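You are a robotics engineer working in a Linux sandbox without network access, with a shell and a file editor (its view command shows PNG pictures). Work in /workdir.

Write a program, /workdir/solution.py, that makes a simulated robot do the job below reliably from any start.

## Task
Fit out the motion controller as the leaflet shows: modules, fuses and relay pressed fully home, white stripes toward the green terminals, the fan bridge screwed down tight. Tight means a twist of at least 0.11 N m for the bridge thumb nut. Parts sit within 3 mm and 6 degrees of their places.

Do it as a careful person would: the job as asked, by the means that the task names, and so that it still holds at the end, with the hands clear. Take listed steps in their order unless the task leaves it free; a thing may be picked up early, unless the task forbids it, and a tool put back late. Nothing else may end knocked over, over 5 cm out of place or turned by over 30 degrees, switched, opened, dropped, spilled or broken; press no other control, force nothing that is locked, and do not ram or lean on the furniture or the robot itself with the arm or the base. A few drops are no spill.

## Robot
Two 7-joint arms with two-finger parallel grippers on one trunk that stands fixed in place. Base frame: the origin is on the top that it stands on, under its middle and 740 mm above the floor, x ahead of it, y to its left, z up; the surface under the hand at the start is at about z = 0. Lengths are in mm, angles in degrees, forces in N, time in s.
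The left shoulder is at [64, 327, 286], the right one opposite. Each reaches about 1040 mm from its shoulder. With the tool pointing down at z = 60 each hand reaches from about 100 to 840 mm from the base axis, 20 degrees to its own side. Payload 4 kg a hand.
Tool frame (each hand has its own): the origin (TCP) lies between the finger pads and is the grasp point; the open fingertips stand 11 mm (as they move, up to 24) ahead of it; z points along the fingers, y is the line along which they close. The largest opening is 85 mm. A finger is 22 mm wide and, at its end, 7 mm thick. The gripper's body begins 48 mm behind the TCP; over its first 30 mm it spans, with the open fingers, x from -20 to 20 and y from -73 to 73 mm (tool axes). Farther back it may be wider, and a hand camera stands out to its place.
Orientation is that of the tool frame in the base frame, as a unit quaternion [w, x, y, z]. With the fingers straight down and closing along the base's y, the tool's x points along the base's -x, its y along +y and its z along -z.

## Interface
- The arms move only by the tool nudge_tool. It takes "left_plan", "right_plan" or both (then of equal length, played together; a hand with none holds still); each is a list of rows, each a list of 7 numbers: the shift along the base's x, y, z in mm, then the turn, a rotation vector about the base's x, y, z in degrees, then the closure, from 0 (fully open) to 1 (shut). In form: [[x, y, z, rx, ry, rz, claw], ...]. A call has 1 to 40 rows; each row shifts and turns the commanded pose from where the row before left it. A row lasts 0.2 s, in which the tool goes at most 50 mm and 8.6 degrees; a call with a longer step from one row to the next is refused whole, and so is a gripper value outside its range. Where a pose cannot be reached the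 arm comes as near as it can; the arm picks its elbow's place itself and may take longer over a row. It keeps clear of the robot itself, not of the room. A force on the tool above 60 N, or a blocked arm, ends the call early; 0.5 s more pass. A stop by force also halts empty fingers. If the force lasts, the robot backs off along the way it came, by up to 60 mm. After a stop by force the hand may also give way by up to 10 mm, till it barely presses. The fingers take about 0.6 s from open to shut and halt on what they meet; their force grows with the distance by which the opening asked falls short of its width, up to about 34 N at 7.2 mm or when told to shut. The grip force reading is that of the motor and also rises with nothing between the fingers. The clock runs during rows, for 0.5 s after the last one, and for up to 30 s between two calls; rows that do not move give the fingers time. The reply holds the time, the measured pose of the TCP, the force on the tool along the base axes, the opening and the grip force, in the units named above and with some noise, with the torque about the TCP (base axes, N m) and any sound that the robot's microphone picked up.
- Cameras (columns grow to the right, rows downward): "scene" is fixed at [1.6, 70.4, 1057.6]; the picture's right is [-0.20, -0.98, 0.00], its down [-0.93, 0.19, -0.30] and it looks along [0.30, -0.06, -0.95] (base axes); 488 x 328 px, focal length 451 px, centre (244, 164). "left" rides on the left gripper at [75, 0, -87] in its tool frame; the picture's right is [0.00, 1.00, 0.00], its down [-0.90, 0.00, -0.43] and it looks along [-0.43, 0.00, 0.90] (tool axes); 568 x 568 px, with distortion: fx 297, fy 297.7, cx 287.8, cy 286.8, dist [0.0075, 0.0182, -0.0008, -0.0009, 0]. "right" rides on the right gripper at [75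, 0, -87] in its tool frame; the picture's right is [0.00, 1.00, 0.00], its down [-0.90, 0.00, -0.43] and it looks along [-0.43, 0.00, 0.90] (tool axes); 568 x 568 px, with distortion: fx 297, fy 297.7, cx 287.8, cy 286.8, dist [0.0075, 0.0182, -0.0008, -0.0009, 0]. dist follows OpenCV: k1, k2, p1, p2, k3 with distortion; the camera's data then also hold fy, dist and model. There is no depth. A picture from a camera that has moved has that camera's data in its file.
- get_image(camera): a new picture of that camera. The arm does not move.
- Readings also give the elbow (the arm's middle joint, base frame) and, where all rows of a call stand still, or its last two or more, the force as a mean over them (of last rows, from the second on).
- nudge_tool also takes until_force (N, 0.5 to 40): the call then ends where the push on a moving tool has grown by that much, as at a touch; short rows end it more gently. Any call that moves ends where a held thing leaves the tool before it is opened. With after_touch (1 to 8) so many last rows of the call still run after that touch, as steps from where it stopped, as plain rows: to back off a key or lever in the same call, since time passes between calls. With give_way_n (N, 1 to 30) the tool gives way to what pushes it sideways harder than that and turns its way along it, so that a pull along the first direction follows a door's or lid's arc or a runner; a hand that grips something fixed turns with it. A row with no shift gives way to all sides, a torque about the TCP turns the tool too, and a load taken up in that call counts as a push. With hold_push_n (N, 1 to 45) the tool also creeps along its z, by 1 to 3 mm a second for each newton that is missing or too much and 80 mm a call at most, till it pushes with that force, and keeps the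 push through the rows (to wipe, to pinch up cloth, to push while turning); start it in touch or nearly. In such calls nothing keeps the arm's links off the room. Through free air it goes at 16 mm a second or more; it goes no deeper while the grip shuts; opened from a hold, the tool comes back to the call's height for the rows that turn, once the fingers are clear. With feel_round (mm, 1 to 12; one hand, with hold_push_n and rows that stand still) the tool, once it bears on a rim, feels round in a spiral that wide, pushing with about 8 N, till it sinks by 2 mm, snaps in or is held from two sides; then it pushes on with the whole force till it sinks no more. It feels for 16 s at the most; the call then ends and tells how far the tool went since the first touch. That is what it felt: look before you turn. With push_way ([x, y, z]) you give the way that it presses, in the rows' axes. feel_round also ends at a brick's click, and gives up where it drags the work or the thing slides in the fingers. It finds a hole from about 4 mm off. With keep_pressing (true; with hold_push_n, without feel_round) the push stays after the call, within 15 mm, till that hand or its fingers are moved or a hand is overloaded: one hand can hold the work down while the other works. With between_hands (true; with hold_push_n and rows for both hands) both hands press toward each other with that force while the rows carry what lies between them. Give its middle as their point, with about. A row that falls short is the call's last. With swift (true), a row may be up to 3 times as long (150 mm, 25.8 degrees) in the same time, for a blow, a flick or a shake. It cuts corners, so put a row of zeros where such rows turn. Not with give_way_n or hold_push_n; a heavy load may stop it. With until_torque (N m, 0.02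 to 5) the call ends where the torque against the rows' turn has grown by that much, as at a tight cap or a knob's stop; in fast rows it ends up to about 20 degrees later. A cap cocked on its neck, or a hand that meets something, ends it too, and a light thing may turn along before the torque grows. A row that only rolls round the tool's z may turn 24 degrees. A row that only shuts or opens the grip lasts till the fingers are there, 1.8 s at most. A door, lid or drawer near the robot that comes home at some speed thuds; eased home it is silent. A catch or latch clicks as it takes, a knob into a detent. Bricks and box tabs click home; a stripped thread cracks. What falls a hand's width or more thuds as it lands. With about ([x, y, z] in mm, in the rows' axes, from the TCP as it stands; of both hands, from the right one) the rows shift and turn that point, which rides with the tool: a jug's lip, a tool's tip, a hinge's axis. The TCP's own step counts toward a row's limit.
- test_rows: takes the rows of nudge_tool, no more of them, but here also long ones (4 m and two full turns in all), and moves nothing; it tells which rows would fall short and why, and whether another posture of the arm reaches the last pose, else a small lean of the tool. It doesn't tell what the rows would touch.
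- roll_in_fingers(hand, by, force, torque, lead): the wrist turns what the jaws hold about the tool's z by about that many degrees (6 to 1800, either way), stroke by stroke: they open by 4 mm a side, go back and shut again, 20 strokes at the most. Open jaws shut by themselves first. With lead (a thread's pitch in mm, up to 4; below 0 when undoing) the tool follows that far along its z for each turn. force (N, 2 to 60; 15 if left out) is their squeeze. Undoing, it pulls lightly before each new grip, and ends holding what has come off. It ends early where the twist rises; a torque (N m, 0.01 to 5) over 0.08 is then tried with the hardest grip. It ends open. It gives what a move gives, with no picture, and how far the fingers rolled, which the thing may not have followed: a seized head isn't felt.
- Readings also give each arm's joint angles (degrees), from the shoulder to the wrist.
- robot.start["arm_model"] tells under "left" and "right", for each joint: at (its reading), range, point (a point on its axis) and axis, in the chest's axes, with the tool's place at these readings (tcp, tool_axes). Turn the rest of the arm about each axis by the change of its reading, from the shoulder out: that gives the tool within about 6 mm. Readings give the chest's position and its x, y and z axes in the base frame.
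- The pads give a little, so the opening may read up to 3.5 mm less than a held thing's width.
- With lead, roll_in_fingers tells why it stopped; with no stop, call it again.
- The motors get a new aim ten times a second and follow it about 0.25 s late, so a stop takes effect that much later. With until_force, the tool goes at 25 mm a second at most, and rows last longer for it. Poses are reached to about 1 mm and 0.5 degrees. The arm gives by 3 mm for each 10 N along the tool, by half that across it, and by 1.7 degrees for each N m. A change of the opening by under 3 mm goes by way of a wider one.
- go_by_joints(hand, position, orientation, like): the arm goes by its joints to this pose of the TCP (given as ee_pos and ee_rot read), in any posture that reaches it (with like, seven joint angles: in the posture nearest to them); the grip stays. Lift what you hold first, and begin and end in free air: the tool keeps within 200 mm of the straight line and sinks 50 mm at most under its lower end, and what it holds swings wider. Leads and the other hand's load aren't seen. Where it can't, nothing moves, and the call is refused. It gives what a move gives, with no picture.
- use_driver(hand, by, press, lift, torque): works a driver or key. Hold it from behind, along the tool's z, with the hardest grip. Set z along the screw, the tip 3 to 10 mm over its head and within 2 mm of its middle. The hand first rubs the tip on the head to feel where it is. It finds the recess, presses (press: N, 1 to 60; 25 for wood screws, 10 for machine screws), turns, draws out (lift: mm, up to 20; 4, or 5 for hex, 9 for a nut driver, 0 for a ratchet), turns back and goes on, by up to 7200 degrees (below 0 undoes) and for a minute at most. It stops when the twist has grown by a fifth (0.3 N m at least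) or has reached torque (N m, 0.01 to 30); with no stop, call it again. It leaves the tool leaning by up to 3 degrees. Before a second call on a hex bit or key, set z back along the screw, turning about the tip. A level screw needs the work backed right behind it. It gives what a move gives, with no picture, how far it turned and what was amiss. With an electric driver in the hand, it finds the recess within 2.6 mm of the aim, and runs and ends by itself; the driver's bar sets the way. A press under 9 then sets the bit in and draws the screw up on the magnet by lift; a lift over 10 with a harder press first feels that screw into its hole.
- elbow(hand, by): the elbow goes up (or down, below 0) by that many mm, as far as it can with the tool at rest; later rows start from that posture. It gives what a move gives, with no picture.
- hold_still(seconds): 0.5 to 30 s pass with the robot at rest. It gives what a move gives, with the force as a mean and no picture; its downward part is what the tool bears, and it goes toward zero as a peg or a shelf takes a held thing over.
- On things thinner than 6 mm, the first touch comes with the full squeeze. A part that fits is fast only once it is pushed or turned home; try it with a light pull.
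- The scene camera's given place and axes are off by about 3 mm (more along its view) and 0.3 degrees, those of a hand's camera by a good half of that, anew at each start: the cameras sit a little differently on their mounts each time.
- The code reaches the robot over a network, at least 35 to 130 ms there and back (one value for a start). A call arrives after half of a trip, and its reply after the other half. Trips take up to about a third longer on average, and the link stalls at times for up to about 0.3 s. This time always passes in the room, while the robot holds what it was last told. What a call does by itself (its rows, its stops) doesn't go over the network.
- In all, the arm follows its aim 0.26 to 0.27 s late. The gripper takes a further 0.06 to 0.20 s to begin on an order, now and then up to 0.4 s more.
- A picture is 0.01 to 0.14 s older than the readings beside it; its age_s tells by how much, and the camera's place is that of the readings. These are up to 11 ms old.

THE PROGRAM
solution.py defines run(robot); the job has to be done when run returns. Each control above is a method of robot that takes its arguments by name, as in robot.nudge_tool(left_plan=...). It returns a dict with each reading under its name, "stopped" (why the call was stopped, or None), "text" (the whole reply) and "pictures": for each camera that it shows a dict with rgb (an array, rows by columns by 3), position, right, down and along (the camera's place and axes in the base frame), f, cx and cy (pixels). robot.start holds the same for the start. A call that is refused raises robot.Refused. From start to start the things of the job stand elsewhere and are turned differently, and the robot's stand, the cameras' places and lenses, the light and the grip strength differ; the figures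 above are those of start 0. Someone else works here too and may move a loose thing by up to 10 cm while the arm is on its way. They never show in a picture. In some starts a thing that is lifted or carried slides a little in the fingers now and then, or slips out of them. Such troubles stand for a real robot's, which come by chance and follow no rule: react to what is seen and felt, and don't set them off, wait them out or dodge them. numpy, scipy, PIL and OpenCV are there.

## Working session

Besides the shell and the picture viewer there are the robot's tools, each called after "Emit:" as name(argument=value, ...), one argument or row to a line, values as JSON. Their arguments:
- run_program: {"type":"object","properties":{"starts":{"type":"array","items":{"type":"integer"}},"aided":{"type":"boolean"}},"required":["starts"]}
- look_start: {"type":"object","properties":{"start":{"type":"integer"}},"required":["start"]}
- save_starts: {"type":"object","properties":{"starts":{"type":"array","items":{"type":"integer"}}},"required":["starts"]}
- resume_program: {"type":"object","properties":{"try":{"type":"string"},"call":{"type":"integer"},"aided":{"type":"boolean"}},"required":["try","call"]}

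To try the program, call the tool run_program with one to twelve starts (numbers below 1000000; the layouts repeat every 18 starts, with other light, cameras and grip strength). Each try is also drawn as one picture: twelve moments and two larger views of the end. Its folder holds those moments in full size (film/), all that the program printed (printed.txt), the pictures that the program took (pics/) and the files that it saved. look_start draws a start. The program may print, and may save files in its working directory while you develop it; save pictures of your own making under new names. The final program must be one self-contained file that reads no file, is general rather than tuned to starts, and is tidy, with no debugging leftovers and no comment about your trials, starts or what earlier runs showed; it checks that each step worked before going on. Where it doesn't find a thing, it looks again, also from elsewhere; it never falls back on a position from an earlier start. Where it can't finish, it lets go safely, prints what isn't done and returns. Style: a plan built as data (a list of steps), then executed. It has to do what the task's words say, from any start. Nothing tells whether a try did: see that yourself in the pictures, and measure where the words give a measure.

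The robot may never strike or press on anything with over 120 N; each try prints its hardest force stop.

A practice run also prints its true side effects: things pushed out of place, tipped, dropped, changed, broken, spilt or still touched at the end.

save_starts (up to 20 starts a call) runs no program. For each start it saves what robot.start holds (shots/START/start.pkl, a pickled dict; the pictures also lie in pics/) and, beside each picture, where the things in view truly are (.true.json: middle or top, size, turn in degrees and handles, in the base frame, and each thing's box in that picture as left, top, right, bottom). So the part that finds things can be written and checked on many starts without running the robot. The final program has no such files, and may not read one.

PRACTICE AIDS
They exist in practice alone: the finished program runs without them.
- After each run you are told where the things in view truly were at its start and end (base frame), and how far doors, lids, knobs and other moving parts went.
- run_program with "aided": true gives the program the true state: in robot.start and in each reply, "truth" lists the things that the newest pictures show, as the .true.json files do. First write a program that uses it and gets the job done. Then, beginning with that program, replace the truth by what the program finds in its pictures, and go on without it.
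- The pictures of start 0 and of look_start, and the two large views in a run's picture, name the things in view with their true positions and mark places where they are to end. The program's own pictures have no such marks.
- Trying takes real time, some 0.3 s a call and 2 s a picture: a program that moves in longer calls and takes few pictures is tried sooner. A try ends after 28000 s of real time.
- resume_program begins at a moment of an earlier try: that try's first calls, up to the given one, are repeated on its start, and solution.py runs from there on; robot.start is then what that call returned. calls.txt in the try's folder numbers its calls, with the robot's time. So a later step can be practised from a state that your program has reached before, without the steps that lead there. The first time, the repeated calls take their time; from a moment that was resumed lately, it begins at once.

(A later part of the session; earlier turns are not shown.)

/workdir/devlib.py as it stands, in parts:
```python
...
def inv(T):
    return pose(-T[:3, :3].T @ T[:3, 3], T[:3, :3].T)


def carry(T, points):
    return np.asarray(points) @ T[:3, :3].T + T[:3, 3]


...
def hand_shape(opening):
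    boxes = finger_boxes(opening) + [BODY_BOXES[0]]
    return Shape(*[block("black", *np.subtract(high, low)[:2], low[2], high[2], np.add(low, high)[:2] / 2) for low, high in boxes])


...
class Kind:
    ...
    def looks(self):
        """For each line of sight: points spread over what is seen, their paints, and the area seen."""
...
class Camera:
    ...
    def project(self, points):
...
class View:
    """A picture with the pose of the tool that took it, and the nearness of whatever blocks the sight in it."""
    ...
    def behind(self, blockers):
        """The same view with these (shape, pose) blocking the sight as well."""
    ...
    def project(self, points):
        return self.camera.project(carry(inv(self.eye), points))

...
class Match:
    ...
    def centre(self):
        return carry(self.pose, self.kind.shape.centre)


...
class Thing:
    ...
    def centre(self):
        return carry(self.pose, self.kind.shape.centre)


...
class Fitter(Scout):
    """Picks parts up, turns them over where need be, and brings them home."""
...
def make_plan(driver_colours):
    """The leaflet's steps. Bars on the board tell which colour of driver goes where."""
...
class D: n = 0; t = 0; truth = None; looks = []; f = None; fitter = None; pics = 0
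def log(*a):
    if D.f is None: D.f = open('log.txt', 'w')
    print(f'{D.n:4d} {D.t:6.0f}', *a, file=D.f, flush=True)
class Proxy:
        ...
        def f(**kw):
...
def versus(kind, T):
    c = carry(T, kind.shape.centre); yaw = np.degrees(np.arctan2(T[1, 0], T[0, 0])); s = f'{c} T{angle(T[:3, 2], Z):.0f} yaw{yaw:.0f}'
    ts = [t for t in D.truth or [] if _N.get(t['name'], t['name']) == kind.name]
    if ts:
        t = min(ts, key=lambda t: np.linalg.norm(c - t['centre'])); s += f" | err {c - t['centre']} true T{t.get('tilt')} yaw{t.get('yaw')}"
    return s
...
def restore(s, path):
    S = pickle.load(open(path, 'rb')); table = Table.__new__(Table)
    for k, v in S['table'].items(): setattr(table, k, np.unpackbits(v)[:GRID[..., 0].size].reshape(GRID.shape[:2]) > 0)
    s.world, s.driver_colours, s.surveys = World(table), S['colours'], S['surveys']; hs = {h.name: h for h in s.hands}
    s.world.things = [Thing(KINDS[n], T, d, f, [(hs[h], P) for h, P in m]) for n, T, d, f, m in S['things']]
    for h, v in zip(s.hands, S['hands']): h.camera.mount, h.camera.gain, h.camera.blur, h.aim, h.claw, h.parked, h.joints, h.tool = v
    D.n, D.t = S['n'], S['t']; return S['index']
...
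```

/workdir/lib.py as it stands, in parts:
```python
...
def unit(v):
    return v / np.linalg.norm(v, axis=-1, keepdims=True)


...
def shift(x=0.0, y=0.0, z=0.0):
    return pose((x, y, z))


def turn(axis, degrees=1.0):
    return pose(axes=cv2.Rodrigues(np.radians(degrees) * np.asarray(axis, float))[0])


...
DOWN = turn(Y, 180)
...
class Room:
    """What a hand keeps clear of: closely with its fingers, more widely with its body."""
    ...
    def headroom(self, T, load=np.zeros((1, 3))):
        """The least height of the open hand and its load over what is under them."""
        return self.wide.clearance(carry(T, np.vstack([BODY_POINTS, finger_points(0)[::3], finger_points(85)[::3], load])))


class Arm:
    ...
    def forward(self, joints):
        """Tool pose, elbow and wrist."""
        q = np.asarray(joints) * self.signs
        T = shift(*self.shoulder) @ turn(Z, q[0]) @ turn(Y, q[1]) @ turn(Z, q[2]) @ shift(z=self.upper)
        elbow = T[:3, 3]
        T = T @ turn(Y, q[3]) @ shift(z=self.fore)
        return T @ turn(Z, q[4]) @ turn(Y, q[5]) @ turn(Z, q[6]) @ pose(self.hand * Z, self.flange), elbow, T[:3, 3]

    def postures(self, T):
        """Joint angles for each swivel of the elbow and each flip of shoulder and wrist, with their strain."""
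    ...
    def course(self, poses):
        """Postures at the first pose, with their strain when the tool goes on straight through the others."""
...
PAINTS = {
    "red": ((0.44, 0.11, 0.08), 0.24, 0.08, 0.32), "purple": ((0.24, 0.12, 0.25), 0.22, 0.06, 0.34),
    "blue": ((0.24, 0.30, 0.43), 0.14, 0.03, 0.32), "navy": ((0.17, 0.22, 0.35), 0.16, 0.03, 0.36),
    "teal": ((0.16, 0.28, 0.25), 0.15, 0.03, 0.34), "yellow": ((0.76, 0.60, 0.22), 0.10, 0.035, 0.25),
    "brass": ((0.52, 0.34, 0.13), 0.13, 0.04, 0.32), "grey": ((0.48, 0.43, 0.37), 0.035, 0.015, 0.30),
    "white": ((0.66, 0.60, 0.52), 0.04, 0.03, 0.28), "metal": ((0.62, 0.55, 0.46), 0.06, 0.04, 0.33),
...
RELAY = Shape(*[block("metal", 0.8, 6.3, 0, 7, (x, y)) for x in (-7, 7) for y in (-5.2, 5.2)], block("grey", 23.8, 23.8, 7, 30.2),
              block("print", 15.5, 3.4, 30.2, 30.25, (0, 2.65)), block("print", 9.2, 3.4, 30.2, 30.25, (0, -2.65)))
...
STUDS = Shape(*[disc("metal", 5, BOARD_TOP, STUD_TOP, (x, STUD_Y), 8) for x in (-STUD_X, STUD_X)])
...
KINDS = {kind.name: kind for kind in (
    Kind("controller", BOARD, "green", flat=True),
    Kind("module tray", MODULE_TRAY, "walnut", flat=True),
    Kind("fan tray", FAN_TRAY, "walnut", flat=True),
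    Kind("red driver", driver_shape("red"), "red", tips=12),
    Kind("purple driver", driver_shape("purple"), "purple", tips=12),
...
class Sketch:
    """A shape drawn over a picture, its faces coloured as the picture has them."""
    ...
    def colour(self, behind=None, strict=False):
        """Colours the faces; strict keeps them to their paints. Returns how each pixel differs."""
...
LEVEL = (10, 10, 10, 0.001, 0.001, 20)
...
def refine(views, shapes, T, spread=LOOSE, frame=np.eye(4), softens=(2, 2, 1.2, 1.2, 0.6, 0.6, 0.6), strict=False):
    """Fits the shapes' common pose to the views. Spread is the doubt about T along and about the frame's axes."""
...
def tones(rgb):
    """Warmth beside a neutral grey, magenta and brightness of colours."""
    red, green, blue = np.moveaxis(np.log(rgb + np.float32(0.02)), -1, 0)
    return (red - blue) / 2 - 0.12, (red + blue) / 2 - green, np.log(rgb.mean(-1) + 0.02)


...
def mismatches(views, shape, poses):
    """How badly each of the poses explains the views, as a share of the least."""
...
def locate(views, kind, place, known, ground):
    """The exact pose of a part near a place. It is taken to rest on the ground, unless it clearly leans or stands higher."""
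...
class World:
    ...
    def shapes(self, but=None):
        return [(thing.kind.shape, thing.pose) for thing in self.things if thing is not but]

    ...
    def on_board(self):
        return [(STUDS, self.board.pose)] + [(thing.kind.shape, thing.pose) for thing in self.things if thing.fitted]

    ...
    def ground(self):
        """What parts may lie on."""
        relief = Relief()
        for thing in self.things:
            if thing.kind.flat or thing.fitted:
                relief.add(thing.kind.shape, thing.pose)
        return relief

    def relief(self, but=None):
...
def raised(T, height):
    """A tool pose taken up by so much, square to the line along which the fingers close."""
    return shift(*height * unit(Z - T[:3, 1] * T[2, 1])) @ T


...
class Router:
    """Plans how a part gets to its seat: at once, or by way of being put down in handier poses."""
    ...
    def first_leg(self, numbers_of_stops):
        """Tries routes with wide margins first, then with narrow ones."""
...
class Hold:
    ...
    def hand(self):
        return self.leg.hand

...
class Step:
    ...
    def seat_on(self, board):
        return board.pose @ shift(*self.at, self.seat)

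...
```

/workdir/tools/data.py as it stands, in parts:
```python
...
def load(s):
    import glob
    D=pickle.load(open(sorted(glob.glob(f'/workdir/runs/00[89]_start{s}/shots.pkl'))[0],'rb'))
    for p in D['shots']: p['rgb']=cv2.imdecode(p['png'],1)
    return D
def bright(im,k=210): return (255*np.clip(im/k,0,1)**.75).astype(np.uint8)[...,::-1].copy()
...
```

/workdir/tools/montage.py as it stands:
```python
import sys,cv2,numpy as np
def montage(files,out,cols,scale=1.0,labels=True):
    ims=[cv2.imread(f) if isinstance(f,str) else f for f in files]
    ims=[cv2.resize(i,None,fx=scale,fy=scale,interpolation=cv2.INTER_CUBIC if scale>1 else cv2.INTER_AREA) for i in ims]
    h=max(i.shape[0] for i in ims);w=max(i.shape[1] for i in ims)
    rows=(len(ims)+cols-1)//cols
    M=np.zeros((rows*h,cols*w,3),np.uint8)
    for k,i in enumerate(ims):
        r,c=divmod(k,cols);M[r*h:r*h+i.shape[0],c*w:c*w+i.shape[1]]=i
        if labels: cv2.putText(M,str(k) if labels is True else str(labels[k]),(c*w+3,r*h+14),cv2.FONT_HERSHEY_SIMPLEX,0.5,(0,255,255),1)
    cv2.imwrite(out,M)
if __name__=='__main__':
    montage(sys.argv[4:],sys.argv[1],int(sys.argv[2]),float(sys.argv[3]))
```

```bash
cd /workdir && cat > tools/replay.py <<'EOF'
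import sys,glob,pickle,os;sys.path.insert(0,'/workdir/tools');sys.path.insert(0,'/workdir')
import devlib
from devlib import *
from devlib import _N
from montage import montage
import data
from data import bright
devlib.D.f=open(os.devnull,'w')
class R: pass
class Run:
    def __init__(s,name):
        s.dir=f'/workdir/runs/{name}';s.looks={}
        with open(s.dir+'/looks.pkl','rb') as f:
            while True:
                try: l=pickle.load(f);s.looks[l['n']]=l
                except EOFError: break
        s.states=sorted(int(os.path.basename(p)[5:-4]) for p in glob.glob(s.dir+'/state*.pkl'))
        r=R();r.start=pickle.load(open(s.dir+'/start.pkl','rb'));s.f=Fitter(r);s.hands={h.name:h for h in s.f.hands}
        pics=sorted(glob.glob(s.dir+'/pics/*.png'),key=lambda p:int(os.path.basename(p).split('_')[0]));pics=[p for p in pics if not os.path.basename(p).startswith('000')]
        s.pics=dict(zip(sorted(s.looks),pics))
    def at(s,n):
        s.index=restore(s.f,f'{s.dir}/state{max([k for k in s.states if k<=n] or s.states[:1])}.pkl');s.step=make_plan(s.f.driver_colours)[s.index];return s.f
    def view(s,n):
        l=s.looks[n];rgb=cv2.imread(s.pics[n])[...,::-1].copy();devlib.D.truth=l['truth']
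        v=View(s.hands[l['hand']].camera,rgb,l['tool']).behind([(hand_shape(l['width']),l['tool'])]);v.n=n;return v
    def views(s,a,b): return [s.view(n) for n in sorted(s.looks) if a<=n<=b]
    def near(s,name,p=None):
        ts=[t for t in s.f.world.things if t.kind.name==name];return ts[0] if p is None else min(ts,key=lambda t:np.linalg.norm(t.centre[:2]-p[:2]))
def crop(v,c,half=30,size=220):
    p=v.project(np.array(c,float));k=half*v.camera.focal[0]/max(carry(inv(v.eye),c)[2],30)
    M=np.array([[size/2/k,0,size/2-p[0]*size/2/k],[0,size/2/k,size/2-p[1]*size/2/k]])
    return bright(cv2.warpAffine(v.rgb,M,(size,size),flags=cv2.INTER_CUBIC)*v.camera.gain*255,230),M
def outline(v,shape,T,c=None,half=30,size=220,im=None,col=(0,255,0)):
    c=carry(T,shape.centre) if c is None else c;im0,M=crop(v,c,half,size);im=im0 if im is None else im
    for _,o,b,t in shape.solids[-8:]:
        px=v.project(carry(T,[(*q,z) for q in o for z in(b,t)]))@M[:,:2].T+M[:,2];cv2.polylines(im,[cv2.convexHull(np.int32(px))],True,col,1)
    return im
EOF
cat > tmp/t25.py <<'EOF'
import sys;sys.path.insert(0,'tools')
from replay import *
r=Run('013_start4');ims=[];labs=[]
def add(n,c,half=32): r.at(n);v=r.view(n);ims.append(crop(v,c,half,200)[0]);labs.append(str(n))
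for n in [k for k in r.looks if 360<k<=372]: add(n,(206,102,15))
for n in [940]+[k for k in r.looks if 940<k<=947]+[1070]: add(n,(366,-158 if n<1000 else -342,27))
add(332,(266,124,3),70);add(290,(390,195,16),20);add(314,(323,-172,42),20)
r=Run('013_start0');add(289,(380,62,40),20);add(294,(366,246,22),20);add(340,(323,506,17),20);add(374,(497,66,3),70)
montage(ims,'tmp/m.png',6,1,labs)
EOF
python tmp/t25.py
```

```text
(no output)
```

View /workdir/tmp/m.png

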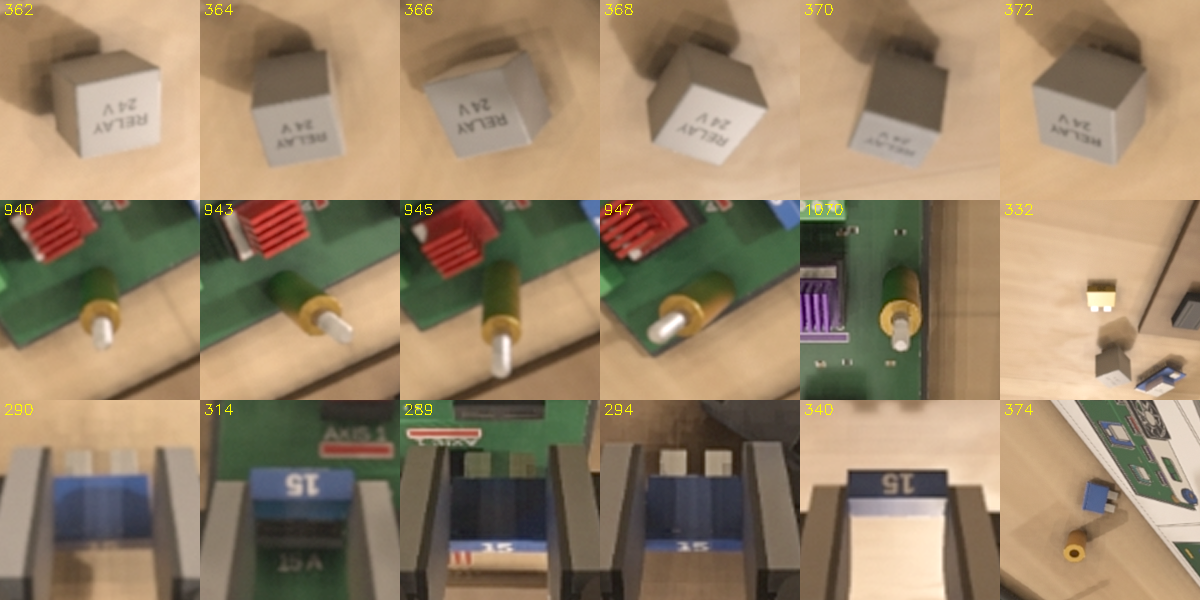

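```bash
cd /workdir && cat > tmp/t26.py <<'EOF'
import sys,re;sys.path.insert(0,'tools')
from replay import *
def agreement(views, shape, T, strict=False):
    sums = np.zeros(3)
    for sketch in (Sketch(view, shape, T, 0.8) for view in views):
        if sketch.window:
            sketch.colour(strict=strict)
            seen, drawn = (np.dstack(np.gradient(np.sqrt(np.abs(image)), axis=(0, 1))) * (sketch.free * (sketch.inside > 0.05))[..., None]
                           for image in (sketch.image, sketch.drawn))
            sums += np.sum(seen * drawn), np.sum(seen ** 2), np.sum(drawn ** 2)
    return sums[0] / (np.sqrt(sums[1] * sums[2]) + 1e-3)
rng=np.random.default_rng(0)
for name in sys.argv[1:]:
  r=Run(name);done={}
  for l in open(r.dir+'/log.txt'):
    m=re.match(r'\s*(\d+)\s+\d+ locate (.*) q(\S+) \[(.*?)\] T(\d+) yaw(\S+) \| err \[(.*?)\]',l)
    if not m: continue
    n=int(m[1]);k=KINDS[m[2]];c=np.array(m[4].split(),float);err=np.linalg.norm(np.array(m[7].split(),float))
    key=(k.name,*np.round(c/10));done[key]=done.get(key,0)+1
    if done[key]>2 or (float(m[3])>1.9 and done[key]>1): continue
    f=r.at(n-1);V=r.views(n-4,n);th=r.near(k.name,c)
    others=[(s,T) for s,T in f.world.shapes(th)+f.world.on_board()[:1] if s.radius<50 or s is STUDS]
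    M=locate(V,k,c,f.world.shapes(th),f.world.ground());V=[v.behind(others) for v in V]
    fake=[]
    for i in range(2):
        T=shift(*(30+8*i)*unit(rng.normal(size=3)*(1,1,0)))@M.pose;T=refine(V,[k.shape],T,LEVEL);fake.append((agreement(V,k.shape,T),agreement(V,k.shape,T,True)))
    print(n,k.name,f'q{M.quality:.1f} err{err:.0f} a {agreement(V,k.shape,M.pose):.2f} {agreement(V,k.shape,M.pose,True):.2f} single',np.round([100*agreement([v],k.shape,M.pose,True) for v in V]),'fake',np.round(100*np.array(fake).ravel()),flush=True)
EOF
export OMP_NUM_THREADS=1; (python tmp/t26.py 013_start0 > tmp/a.txt 2>&1 & python tmp/t26.py 013_start4 > tmp/b.txt 2>&1; wait); cat tmp/a.txt tmp/b.txt
```

```text
50 red driver q2.3 err1 a 0.80 0.80 single [81. 84. 77.] fake [55.  1. 29. 17.]
78 purple driver q2.3 err1 a 0.75 0.74 single [76. 86. 62.] fake [76. 10. 32. 32.]
104 red driver q2.2 err0 a 0.78 0.78 single [63. 92. 83.] fake [71.  9. 39.  7.]
126 red driver q-0.3 err41 a 0.29 0.32 single [43. 26. 31.] fake [22. 17. 72. 60.]
132 red driver q1.8 err1 a 0.79 0.79 single [76. 77. 83.] fake [16. 10. 29. 21.]
147 red driver q1.7 err1 a 0.80 0.79 single [76. 75. 84.] fake [38. 29. 23. 10.]
170 red driver q1.9 err0 a 0.79 0.75 single [84. 70. 70.] fake [58. -3. 35. 13.]
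196 purple driver q2.5 err0 a 0.80 0.80 single [68. 86. 84.] fake [60. 13. 44. 24.]
196 spacer q2.2 err1 a 0.90 0.88 single [77. 90. 90.] fake [51. -8. 53. 42.]
226 purple driver q2.2 err0 a 0.78 0.78 single [75. 80. 79.] fake [43. 17. 40. -5.]
248 purple driver q2.2 err0 a 0.73 0.69 single [36. 86. 72.] fake [36.  6. 24. -3.]
275 blue fuse q2.5 err1 a 0.92 0.92 single [86. 95. 94.] fake [18. 13. 67. 28.]
304 blue fuse q2.4 err2 a 0.92 0.92 single [91. 92. 92.] fake [24. 15. 25. 22.]
327 blue fuse q2.3 err1 a 0.87 0.86 single [82. 89. 87.] fake [60.  2. 46.  6.]
/workdir/devlib.py:1017: RuntimeWarning: divide by zero encountered in divide
  winner = np.argmin(mismatches(views, shape, poses) - 0.5 * scores / best.score + doubts)
/workdir/devlib.py:1017: RuntimeWarning: invalid value encountered in divide
  winner = np.argmin(mismatches(views, shape, poses) - 0.5 * scores / best.score + doubts)
367 blue fuse q0.0 err111 a 0.44 0.38 single [38. 28. 50.] fake [54. 43. 64. 39.]
374 blue fuse q2.4 err1 a 0.84 0.83 single [73. 86. 89.] fake [56. 10. 48.  5.]
438 spacer q2.3 err1 a 0.72 0.72 single [67. 75. 72.] fake [47. 34. 22.  8.]
553 relay q-0.1 err492 a 0.54 0.54 single [59. 70. 47.] fake [25. 25. 23. 23.]
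51 red driver q2.0 err0 a 0.80 0.80 single [69. 81. 86.] fake [55.  7. 66.  6.]
77 purple driver q2.4 err0 a 0.94 0.94 single [95. 95. 91.] fake [52. 26. 79. 24.]
104 red driver q2.2 err0 a 0.80 0.79 single [68. 81. 91.] fake [52. 15. 48. -6.]
146 purple driver q2.4 err0 a 0.94 0.94 single [95. 95. 94.] fake [37. 11. 34. 22.]
175 purple driver q2.3 err0 a 0.80 0.80 single [74. 84. 82.] fake [37. 21. 33. 27.]
217 blue fuse q2.5 err1 a 0.95 0.95 single [93. 96. 95.] fake [39. 24. 86. 30.]
217 spacer q2.3 err0 a 0.88 0.88 single [86. 94. 75.] fake [47. 40. 34. -2.]
274 blue fuse q2.3 err1 a 0.90 0.90 single [91. 92. 85.] fake [52.  4. 74. 11.]
329 yellow fuse q2.4 err1 a 0.96 0.96 single [93. 96. 97.] fake [79. 50. 39. 30.]
366 relay q0.8 err1 a 0.87 0.87 single [91. 92. 68.] fake [36. 29. 24. 23.]
372 relay q0.3 err1 a 0.91 0.91 single [89. 93. 92.] fake [31. 31. 81. 79.]
423 relay q0.2 err4 a 0.43 0.43 single [33. 41. 60.] fake [44. 41. 46. 41.]
429 relay q-0.7 err156 a 0.12 0.12 single [10. 11. 14.] fake [21. 21. 22. 22.]
487 relay q-0.9 err135 a 0.19 0.19 single [25. 25.  5.] fake [18. 18. 62. 61.]
544 relay q-0.5 err155 a 0.18 0.18 single [13. 24. 18.] fake [26. 26. 45. 44.]
601 relay q-0.6 err137 a 0.17 0.17 single [27.  5. 20.] fake [17. 17. 20. 19.]
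770 relay q-0.8 err154 a 0.21 0.21 single [21. 22. 21.] fake [19. 19. 40. 39.]
863 radio q2.1 err0 a 0.85 0.85 single [88. 79. 85.] fake [67. 16. 40.  5.]
890 processor q2.3 err1 a 0.76 0.75 single [76. 72. 77.] fake [26. 17. 25. 14.]
947 spacer q-0.1 err4 a 0.76 0.75 single [81. 87. 56.] fake [55. 49. 35. 27.]
997 spacer q0.6 err1 a 0.83 0.79 single [84. 80. 73.] fake [33. 23. 38. 32.]
1004 spacer q1.3 err0 a 0.83 0.82 single [73. 89. 83.] fake [51. 39. 51. 40.]
1025 spacer q2.5 err0 a 0.90 0.90 single [92. 90. 83.] fake [48. 37. 40. 37.]
1048 spacer q2.3 err0 a 0.95 0.92 single [90. 95. 91.] fake [15.  6. 47.  9.]
1077 spacer q0.3 err1 a 0.85 0.84 single [68. 88. 86.] fake [39. 35. 29. 23.]
1083 spacer q0.0 err3 a 0.80 0.79 single [66. 78. 84.] fake [56. 50. 42. 34.]
1134 spacer q0.5 err0 a 0.88 0.88 single [90. 89. 84.] fake [49. 43. 58. 48.]
```

```bash
cd /workdir && cat > tmp/t27.py <<'EOF'
import sys,re;sys.path.insert(0,'tools')
from replay import *
np.set_printoptions(precision=3)
print({p:np.array(tones(np.array(PAINTS[p][0]))) for p in('grey','shadow','wood','walnut')})
r=Run('013_start4');f=r.at(361);T=shift(206.3,102,0)@turn(Z,43)
for v in r.views(361,372):
    s=Sketch(v,RELAY,T);s.colour();a=s.cover.sum((0,1))
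    print(v.n,[ (int(x),np.array(tones(c)).round(2).tolist()) for x,c,p in zip(a,s.colours,s.paints) if x>150])
V=r.views(815,820);f=r.at(815);T=refine(V,[RELAY],T)
P=[T@turn(Z,d) for d in(0,90,180,270)];print(mismatches(V,RELAY,P),[mismatches([v],RELAY,P) for v in V])
ims=[]
for v in V+r.views(831,836)+r.views(848,848)+r.views(857,857):
    Tt=T if v.n<840 else (shift(306,-213.2,31.5 if v.n==848 else 14)@turn(Z,-89))
    g=np.stack(np.meshgrid(np.linspace(-13,13,150),-np.linspace(-13,13,150),[30.2]),-1)[:,:,0];px=v.project(carry(Tt,g)).astype(np.float32)
    ims.append(bright(cv2.remap(v.rgb,px[...,0],px[...,1],cv2.INTER_CUBIC)*v.camera.gain*255,230))
montage(ims,'tmp/m.png',8,1,[str(i) for i in range(8)])
EOF
python tmp/t27.py
```

```text
{'grey': array([ 0.004, -0.019, -0.806]), 'shadow': array([ 0.206, -0.066, -1.003]), 'wood': array([ 0.162, -0.048, -0.568]), 'walnut': array([ 0.216, -0.025, -1.089])}
362 [(709, [0.13, -0.03, -1.09]), (1768, [-0.02, 0.0, -0.38]), (532, [0.14, -0.03, -1.06]), (323, [-0.03, 0.0, -0.54])]
364 [(889, [0.11, -0.03, -1.35]), (1072, [-0.01, -0.0, -0.64]), (199, [-0.02, -0.0, -0.85])]
366 [(811, [0.06, -0.01, -0.96]), (313, [0.14, -0.03, -1.09]), (1812, [-0.0, -0.01, -0.77]), (331, [-0.01, -0.01, -0.93])]
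368 [(916, [0.12, -0.03, -1.27]), (1566, [-0.03, 0.0, -0.4]), (712, [0.14, -0.04, -1.28]), (284, [-0.03, 0.0, -0.55])]
370 [(1225, [0.11, -0.03, -1.47]), (677, [-0.04, 0.01, -0.59])]
372 [(575, [0.06, -0.01, -0.79]), (1403, [0.1, -0.03, -1.33]), (1250, [-0.01, -0.0, -0.63]), (230, [-0.01, -0.01, -0.86])]
[1.    1.122 1.088 1.123] [array([1.   , 1.171, 1.126, 1.162]), array([1.   , 1.365, 1.296, 1.371]), array([1.   , 1.045, 1.025, 1.05 ])]
```

View /workdir/tmp/m.png

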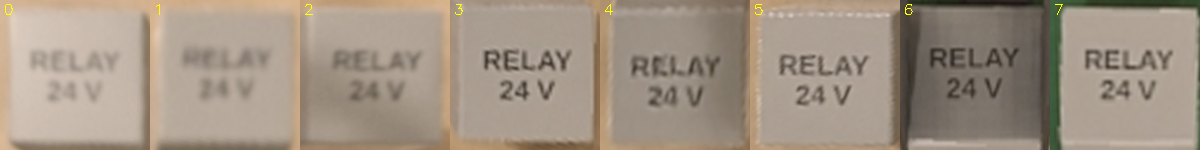

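```bash
cd /workdir && cat > tmp/t28.py <<'EOF'
import sys,re;sys.path.insert(0,'tools')
from replay import *
np.set_printoptions(precision=3)
r=Run('013_start4');f=r.at(815);V=r.views(815,820);th=r.near('relay');print(versus(th.kind,th.pose))
old=devlib.facing
def fac(views,kind,T):
    P=[T@turn(Z,d) for d in(0,90,180,270)];print(versus(kind,T),mismatches(views,RELAY,P),[mismatches([v],RELAY,P) for v in views]);return old(views,kind,T)
devlib.facing=fac
m=devlib.locate(V,th.kind,th.centre,f.world.shapes(th),f.world.ground());print(versus(th.kind,m.pose),m.quality)
ims=[outline(v,RELAY,m.pose,half=28) for v in V];montage(ims,'tmp/m.png',3,1,['']*3)
EOF
python tmp/t28.py
```

```text
[204.526 105.057  15.652] T95 yaw39 | err [-2.474  3.057  0.652] true T0 yaw43.0
[204.948 103.447  15.125] T0 yaw135 | err [-2.052  1.447  0.125] true T0 yaw43.0 [1.002 1.005 1.    1.002] [array([1.001, 1.   , 1.   , 1.003]), array([1.   , 1.003, 1.   , 1.003]), array([1.011, 1.021, 1.001, 1.   ])]
[206.14  102.247  15.125] T0 yaw-45 | err [-0.86   0.247  0.125] true T0 yaw43.0 1.0131987480012565
```

```bash
cd /workdir && cat > tmp/t29.py <<'EOF'
import sys,re;sys.path.insert(0,'tools')
from replay import *
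r=Run('013_start4');f=r.at(276);L,Rt=f.hands
print('right parked',Rt.joints,Rt.arm.forward(Rt.joints)[1:],Rt.parked)
for h,q in((L,[79.7,39.8,0,90.3,38.5,51,75.4]),(L,[104.1,46.4,42.2,90.3,-1.3,43.1,106.6]),(L,[79.7,31.9,0,81.9,32.5,64.4,86.6]),(L,[53,58.1,-23.1,48.6,10,78.2,-78.4]),(L,[66.9,51.7,0,59.2,0,69.1,-56.9]),(Rt,[22.1,7.1,0,104.1,0,68.8,-82.1]),(L,[74.2,40.8,0,99.4,-105.8,-25.4,74.9])):
    T,e,w=h.arm.forward(q);print(h.name,'tcp',T[:3,3],'elbow',e,'wrist',w,'cam',carry(T,(100,0,-100)))
print(L.arm.limits.tolist(),L.arm.upper,L.arm.fore,L.arm.hand,L.arm.shoulder)
EOF
python tmp/t29.py; awk '$1>=275 && $1<=285 || $1>=460 && $1<=470' runs/013_start4/log.txt | grep -v REFUSED| cut -c1-130; grep -c REFUSED runs/013_start4/log.txt; grep REFUSED runs/013_start4/log.txt | awk '$1>470' | cut -c1-150 | head -20;  awk '$1>=329 && $1<=337 || $1>=282 && $1<=291' runs/013_start0/log.txt | cut -c1-130
```

```text
right parked [  58.    51.     2.5   67.6   -4.2   58.8 -144.5] (array([233.11, -52.75, 550.73]), array([390.02, 174.44, 400.47])) False
left tcp [ 303.23 -172.21  137.25] elbow [107.96  64.89 609.18] wrist [ 150.95 -171.69  406.7 ] cam [ 166.97 -171.78  175.11]
left tcp [ 303.56 -171.87  136.72] elbow [-14.43  34.36 576.08] wrist [ 151.53 -171.68  406.3 ] cam [ 167.33 -171.71  174.7 ]
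left tcp [ 303.43 -171.97  246.92] elbow [ 99.56 111.13 643.13] wrist [ 150.99 -171.86  516.28] cam [ 167.15 -171.61  284.7 ]
left tcp [ 323.25 -252.61  129.15] elbow [274.79  44.6  508.26] wrist [ 376.09 -243.56  433.97] cam [ 437.32 -232.59  210.32]
left tcp [ 304.58 -243.97  125.05] elbow [189.36  26.16 546.69] wrist [ 304.58 -243.97  434.55] cam [ 403.06 -261.33  225.05]
right tcp [ 379.54 -200.27  280.32] elbow [ 107.99 -310.53  703.5 ] wrist [ 379.54 -200.27  589.82] cam [ 429.54 -286.87  380.32]
left tcp [ 353.53 -238.98  124.98] elbow [134.66  65.34 604.43] wrist [ 189.45 -128.28  362.92] cam [ 363.74 -246.94  265.81]
[[-175.0, 175.0], [-126.0, 126.0], [-175.0, 175.0], [2.0, 145.0], [-175.0, 175.0], [-117.0, 117.0], [-175.0, 175.0]] 420.781409389215 314.3542786092653 309.50005098517397 [ 59.8 329.9 285.9]
 275    677    . go_by r  [ 299.7 -560.   319.6] F [ 0.   0.  -0.6] w 85.1  6s
 276    683    . go_by l  [389.1 215.8 113.1] F [-0.6 -0.3  0.2] w 85.0  6s
 277    683 seen blue fuse [-0.2  0.5 -0.  -0.   0.  -0.7] q2.4
 278    684    . nudge l  [389.5 216.  113.3] F [ 0.6  0.1 -0.3] w 26.8  
 279    686    . nudge l  [388.1 216.3  58.7] F [-0.6  0.   0.2] w 26.8  
 280    687    . nudge l  [390.6 216.2  57.9] F [ 0.  -0.4  0. ] w 26.8  
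 281    688    . nudge l  [390.5 216.2  57.9] F [-0.8 -0.1 -0.4] w 26.8  
 282    690    . nudge l {'until_force': 4} [388.8 217.   23.4] F [-0.1 -0.2 -0.1] w 26.8  
 283    692    . nudge l  [388.8 217.1  23.5] F [ 0.5 -0.9  0.2] w 19.1  
 284    694    . nudge l  [387.8 217.5 112.1] F [ 0.5  0.1 -0.6] w 19.1  
 285    698    . go_by l  [379.5 200.  280.5] F [-0.3 -0.7 -0.2] w 19.1  4s
 285    698 FAIL in travel : the arm found no way there
 285    698 FAIL in bring : the arm found no way there
 461   1232    . go_by r  [ 339.2 -206.3  121.8] F [-0.6 -0.2  0.1] w 85.1  5s
 463   1235    . go_by r  [ 345.5 -249.9  130.4] F [-0.2  0.2  0.5] w 85.1  3s
 465   1239    . go_by r  [ 299.8 -560.2  320.2] F [0.1 0.3 0. ] w 85.1  4s
 466   1251    . go_by l  [ 352.7 -174.9  100.2] F [-0.2  0.5  0.5] w 85.1  12s
 468   1252    . nudge l  [ 351.3 -174.6  109.4] F [ 0.  -0.3 -0.1] w 85.1  
 469   1261    . go_by l  [ 304.4 -243.6  125. ] F [-0.6 -0.2  0.4] w 85.1  9s
18
 525   1498 REFUSED go_by_joints it found no way there; nothing moved [ 323.  -252.6  129.5] [ 53.   58.  -23.2  48.7  10.   78.1 -78.4]
 525   1498 REFUSED go_by_joints it found no way there; nothing moved [ 304.5 -243.7  125. ] [ 66.9  51.7   0.   59.3   0.   69.1 -56.9]
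 525   1498 REFUSED go_by_joints it found no way there; nothing moved [ 304.5 -243.7  125. ] [ 61.6  52.1 -12.4  59.3  10.4  69.6 -62.9]
 282    645    . nudge r {'until_force': 4} [348.9 235.6  31.5] F [-0.3 -0.9 -0.2] w 27.5  
 283    646    . nudge r  [348.9 235.6  31.7] F [-0.5  1.   0.2] w 19.3  
 284    648    . nudge r  [349.2 234.6 116.4] F [ 0.3  0.3 -0.5] w 19.3  
 284    648 REFUSED go_by_joints it found no way there; nothing moved [ 380. -200.  280.] [ 22.1   7.1  -0.  104.1   0.   68.8 -82
 284    648 REFUSED go_by_joints it found no way there; nothing moved [ 380. -200.  280.] [ 22.1   7.1   0.  104.1   0.   68.8 -52
 284    648 REFUSED go_by_joints it found no way there; nothing moved [ 380. -200.  280.] [ 22.1   7.1   0.  104.1   0.   68.8 -22
 285    656    . go_by r  [ 379.8 -200.5  279.8] F [0.  0.5 0. ] w 19.3  8s
 286    660    . go_by r  [379.1  82.1 135.3] F [ 0.6  0.2 -0.6] w 19.3  3s
 287    661    . nudge r  [379.   82.2  90.5] F [-0.6 -0.6  0.2] w 19.3  
 288    663    . nudge r {'until_force': 5} [379.1  81.7  62.4] F [-0.1  0.6 -0.2] w 19.3  
 289    663 in hand [ 1.7 -0.1 -0.3 -0.1 17.4  0.2] [379.9  63.3  40.3] T17 yaw-177 | err [-0.1  1.3  0.3] true T1 yaw3.0
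 289    663 seen controller [ 0.1  1.1 -0.  -0.  -0.  -0.2] q1.5
 290    666    . nudge r  [378.8  81.9 139.3] F [-0.1  0.3 -0.3] w 19.3  
 290    666 REFUSED go_by_joints it found no way there; nothing moved [353.8 239.4 125.5] [  74.2   40.8    0.    99.4 -105.8  -25
 291    673    . go_by r  [354.1 239.2 125.8] F [ 0.3  0.1 -0.7] w 19.3  8s
 329    749 seen blue fuse [-0.2 -0.3 -0.   0.  -0.  -0.5] q1.9
 330    751    . nudge l  [338.7 507.1 117.1] F [-0.5 -0.2  0.1] w 27.1  
 331    752    . nudge l  [338.  506.   61.7] F [-0.3  0.  -0.3] w 27.1  
 332    754    . nudge l {'until_force': 4} [338.2 505.8  26.9] F [-0.1  0.  -0.2] w 27.1  
 333    756    . nudge l  [338.2 506.1  26.9] F [ 0.   0.  -0.2] w 19.3  
 334    758    . nudge l  [338.4 505.7 116.2] F [-0.4  0.   0.5] w 19.3  
 335    760    . go_by l  [379.3 199.8 280.3] F [-0.5  0.2  0.5] w 19.3  3s
 335    760 FAIL in travel : the arm found no way there
 335    760 FAIL in bring : the arm found no way there
 336    762    . nudge l  [379.9 199.8 329.8] F [ 0.4 -0.3 -0.7] w 19.3  
 337    765    . go_by l  [337.4 506.4 117.5] F [2.  0.5 0.5] w 19.3  3s
```

```bash
cd /workdir && cat > tmp/t30.py <<'EOF'
import sys,re;sys.path.insert(0,'tools')
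from replay import *
r=Run('013_start0');f=r.at(321);L,Rt=f.hands;th=r.near('blue fuse');f.inspect=None
V=r.views(321,327);th.pose=locate(V,th.kind,th.centre,f.world.shapes(th),f.world.ground()).pose
leg=Router(f.world,f.hands,th,r.step.seat_on(f.world.board)).first_leg((0,1))
tool=leg.target@leg.grasp;room=Room(f.world.relief(th));print(leg.hand.name,tool[:3,3],tool[:3,2]*10,room.headroom(tool),room.headroom(raised(tool,90)))
q,s=L.arm.course([raised(tool,90),tool]);print(q[np.isfinite(s)],s[np.isfinite(s)])
q0,s0=L.arm.course([raised(leg.start@leg.grasp,90)]);a=q0[s0.argmin()];print(a)
for a in(a,L.arm.postures(shift(380,200,280)@turn(Z,90)@DOWN)[0][6],L.arm.postures(shift(380,200,280)@turn(Z,-90)@DOWN)[0][6]):
  P=[L.arm.forward(j)[0] for j in np.linspace(a,q[s.argmin()],12)];print(a,np.array([room.headroom(T) for T in P]),np.array([T[:3,3] for T in P[::2]]).round().tolist())
EOF
python tmp/t30.py
```

```text
left [379.25  86.34  39.69] [ 0.36 -7.65 -6.43] -1.2444380238869428 88.75556197426609
[[ -45.22   62.6   -75.06  132.58   53.59   12.6    28.14]
 [ -42.4    55.58  -66.91  132.58    0.9     7.53   80.52]
 [ -38.02   49.    -57.53  132.58  -52.93   12.41  134.05]
 [ -31.66   43.13  -46.42  132.58  -69.76   21.24  150.58]
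 [ -22.91   38.37  -33.08  132.58  -76.63   30.78  157.14]
 [ -45.22   62.6   -75.06  132.58 -126.41  -12.6  -151.86]
 [ -38.02   49.    -57.53  132.58  127.07  -12.41  -45.95]
 [ -31.66   43.13  -46.42  132.58  110.24  -21.24  -29.42]
 [ -22.91   38.37  -33.08  132.58  103.37  -30.78  -22.86]
 [ -11.66   35.19  -17.37  132.58   99.64  -40.54  -19.46]
 [   1.29   34.06    0.    132.58   97.24  -50.39  -17.41]
 [  14.24   35.19   17.37  132.58   95.52  -60.28  -16.07]
 [  25.48   38.37   33.08  132.58   94.17  -70.2   -15.14]
 [  34.24   43.13   46.42  132.58   93.05  -80.13  -14.5 ]
 [  40.59   49.     57.53  132.58   92.06  -90.08  -14.05]
 [  44.97   55.58   66.91  132.58   91.13 -100.03  -13.77]
 [  47.79   62.6    75.06  132.58   90.2  -109.98  -13.65]
 [ 134.78  -62.6   104.94  132.58   53.59   12.6    28.14]
 [ 137.6   -55.58  113.09  132.58    0.9     7.53   80.52]
 [ 141.98  -49.    122.47  132.58  -52.93   12.41  134.05]
 [ 148.34  -43.13  133.58  132.58  -69.76   21.24  150.58]
 [ 157.09  -38.37  146.92  132.58  -76.63   30.78  157.14]
 [ 134.78  -62.6   104.94  132.58 -126.41  -12.6  -151.86]
 [ 141.98  -49.    122.47  132.58  127.07  -12.41  -45.95]
 [ 148.34  -43.13  133.58  132.58  110.24  -21.24  -29.42]
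 [ 157.09  -38.37  146.92  132.58  103.37  -30.78  -22.86]
 [ 168.34  -35.19  162.63  132.58   99.64  -40.54  -19.46]
 [-165.76  -35.19 -162.63  132.58   95.52  -60.28  -16.07]
 [-154.52  -38.37 -146.92  132.58   94.17  -70.2   -15.14]
 [-145.76  -43.13 -133.58  132.58   93.05  -80.13  -14.5 ]
 [-139.41  -49.   -122.47  132.58   92.06  -90.08  -14.05]
 [-135.03  -55.58 -113.09  132.58   91.13 -100.03  -13.77]
 [-132.21  -62.6  -104.94  132.58   90.2  -109.98  -13.65]] [22.4  29.41 58.79 58.79 58.79 39.98 31.73 25.21  5.    2.5   2.5   5.    5.    7.5  10.   28.56 50.96 22.4  29.41 58.79 58.79 58.79 39.98 31.73 25.21 30.88
 39.17 34.02 25.73 12.7  10.   28.56 50.96]
[-20.89  42.76   0.    94.62  12.52  78.26  14.07]
[-20.89  42.76   0.    94.62  12.52  78.26  14.07] [  90.94   65.36   46.37   32.95   23.48   18.48   17.15  -37.87 -113.25  -45.9    71.47   88.76] [[339.0, 507.0, 117.0], [399.0, 553.0, 74.0], [485.0, 536.0, 51.0], [551.0, 441.0, 44.0], [549.0, 291.0, 57.0], [456.0, 141.0, 97.0]]
[ 22.12   7.16   0.   104.08   0.    68.76  67.88] [247.8  220.31 187.95 109.51  44.61  -7.48 -37.91 -49.52 -28.69  23.2   86.55  88.76] [[380.0, 200.0, 280.0], [476.0, 263.0, 237.0], [546.0, 281.0, 205.0], [574.0, 250.0, 168.0], [542.0, 184.0, 131.0], [445.0, 113.0, 118.0]]
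[  22.12    7.16    0.    104.08    0.     68.76 -112.12] [247.8  218.63 186.36 108.64  49.41   9.57 -25.36 -28.83 -22.45  25.36  87.84  88.76] [[380.0, 200.0, 280.0], [476.0, 263.0, 237.0], [546.0, 281.0, 205.0], [574.0, 250.0, 168.0], [542.0, 184.0, 131.0], [445.0, 113.0, 118.0]]
```

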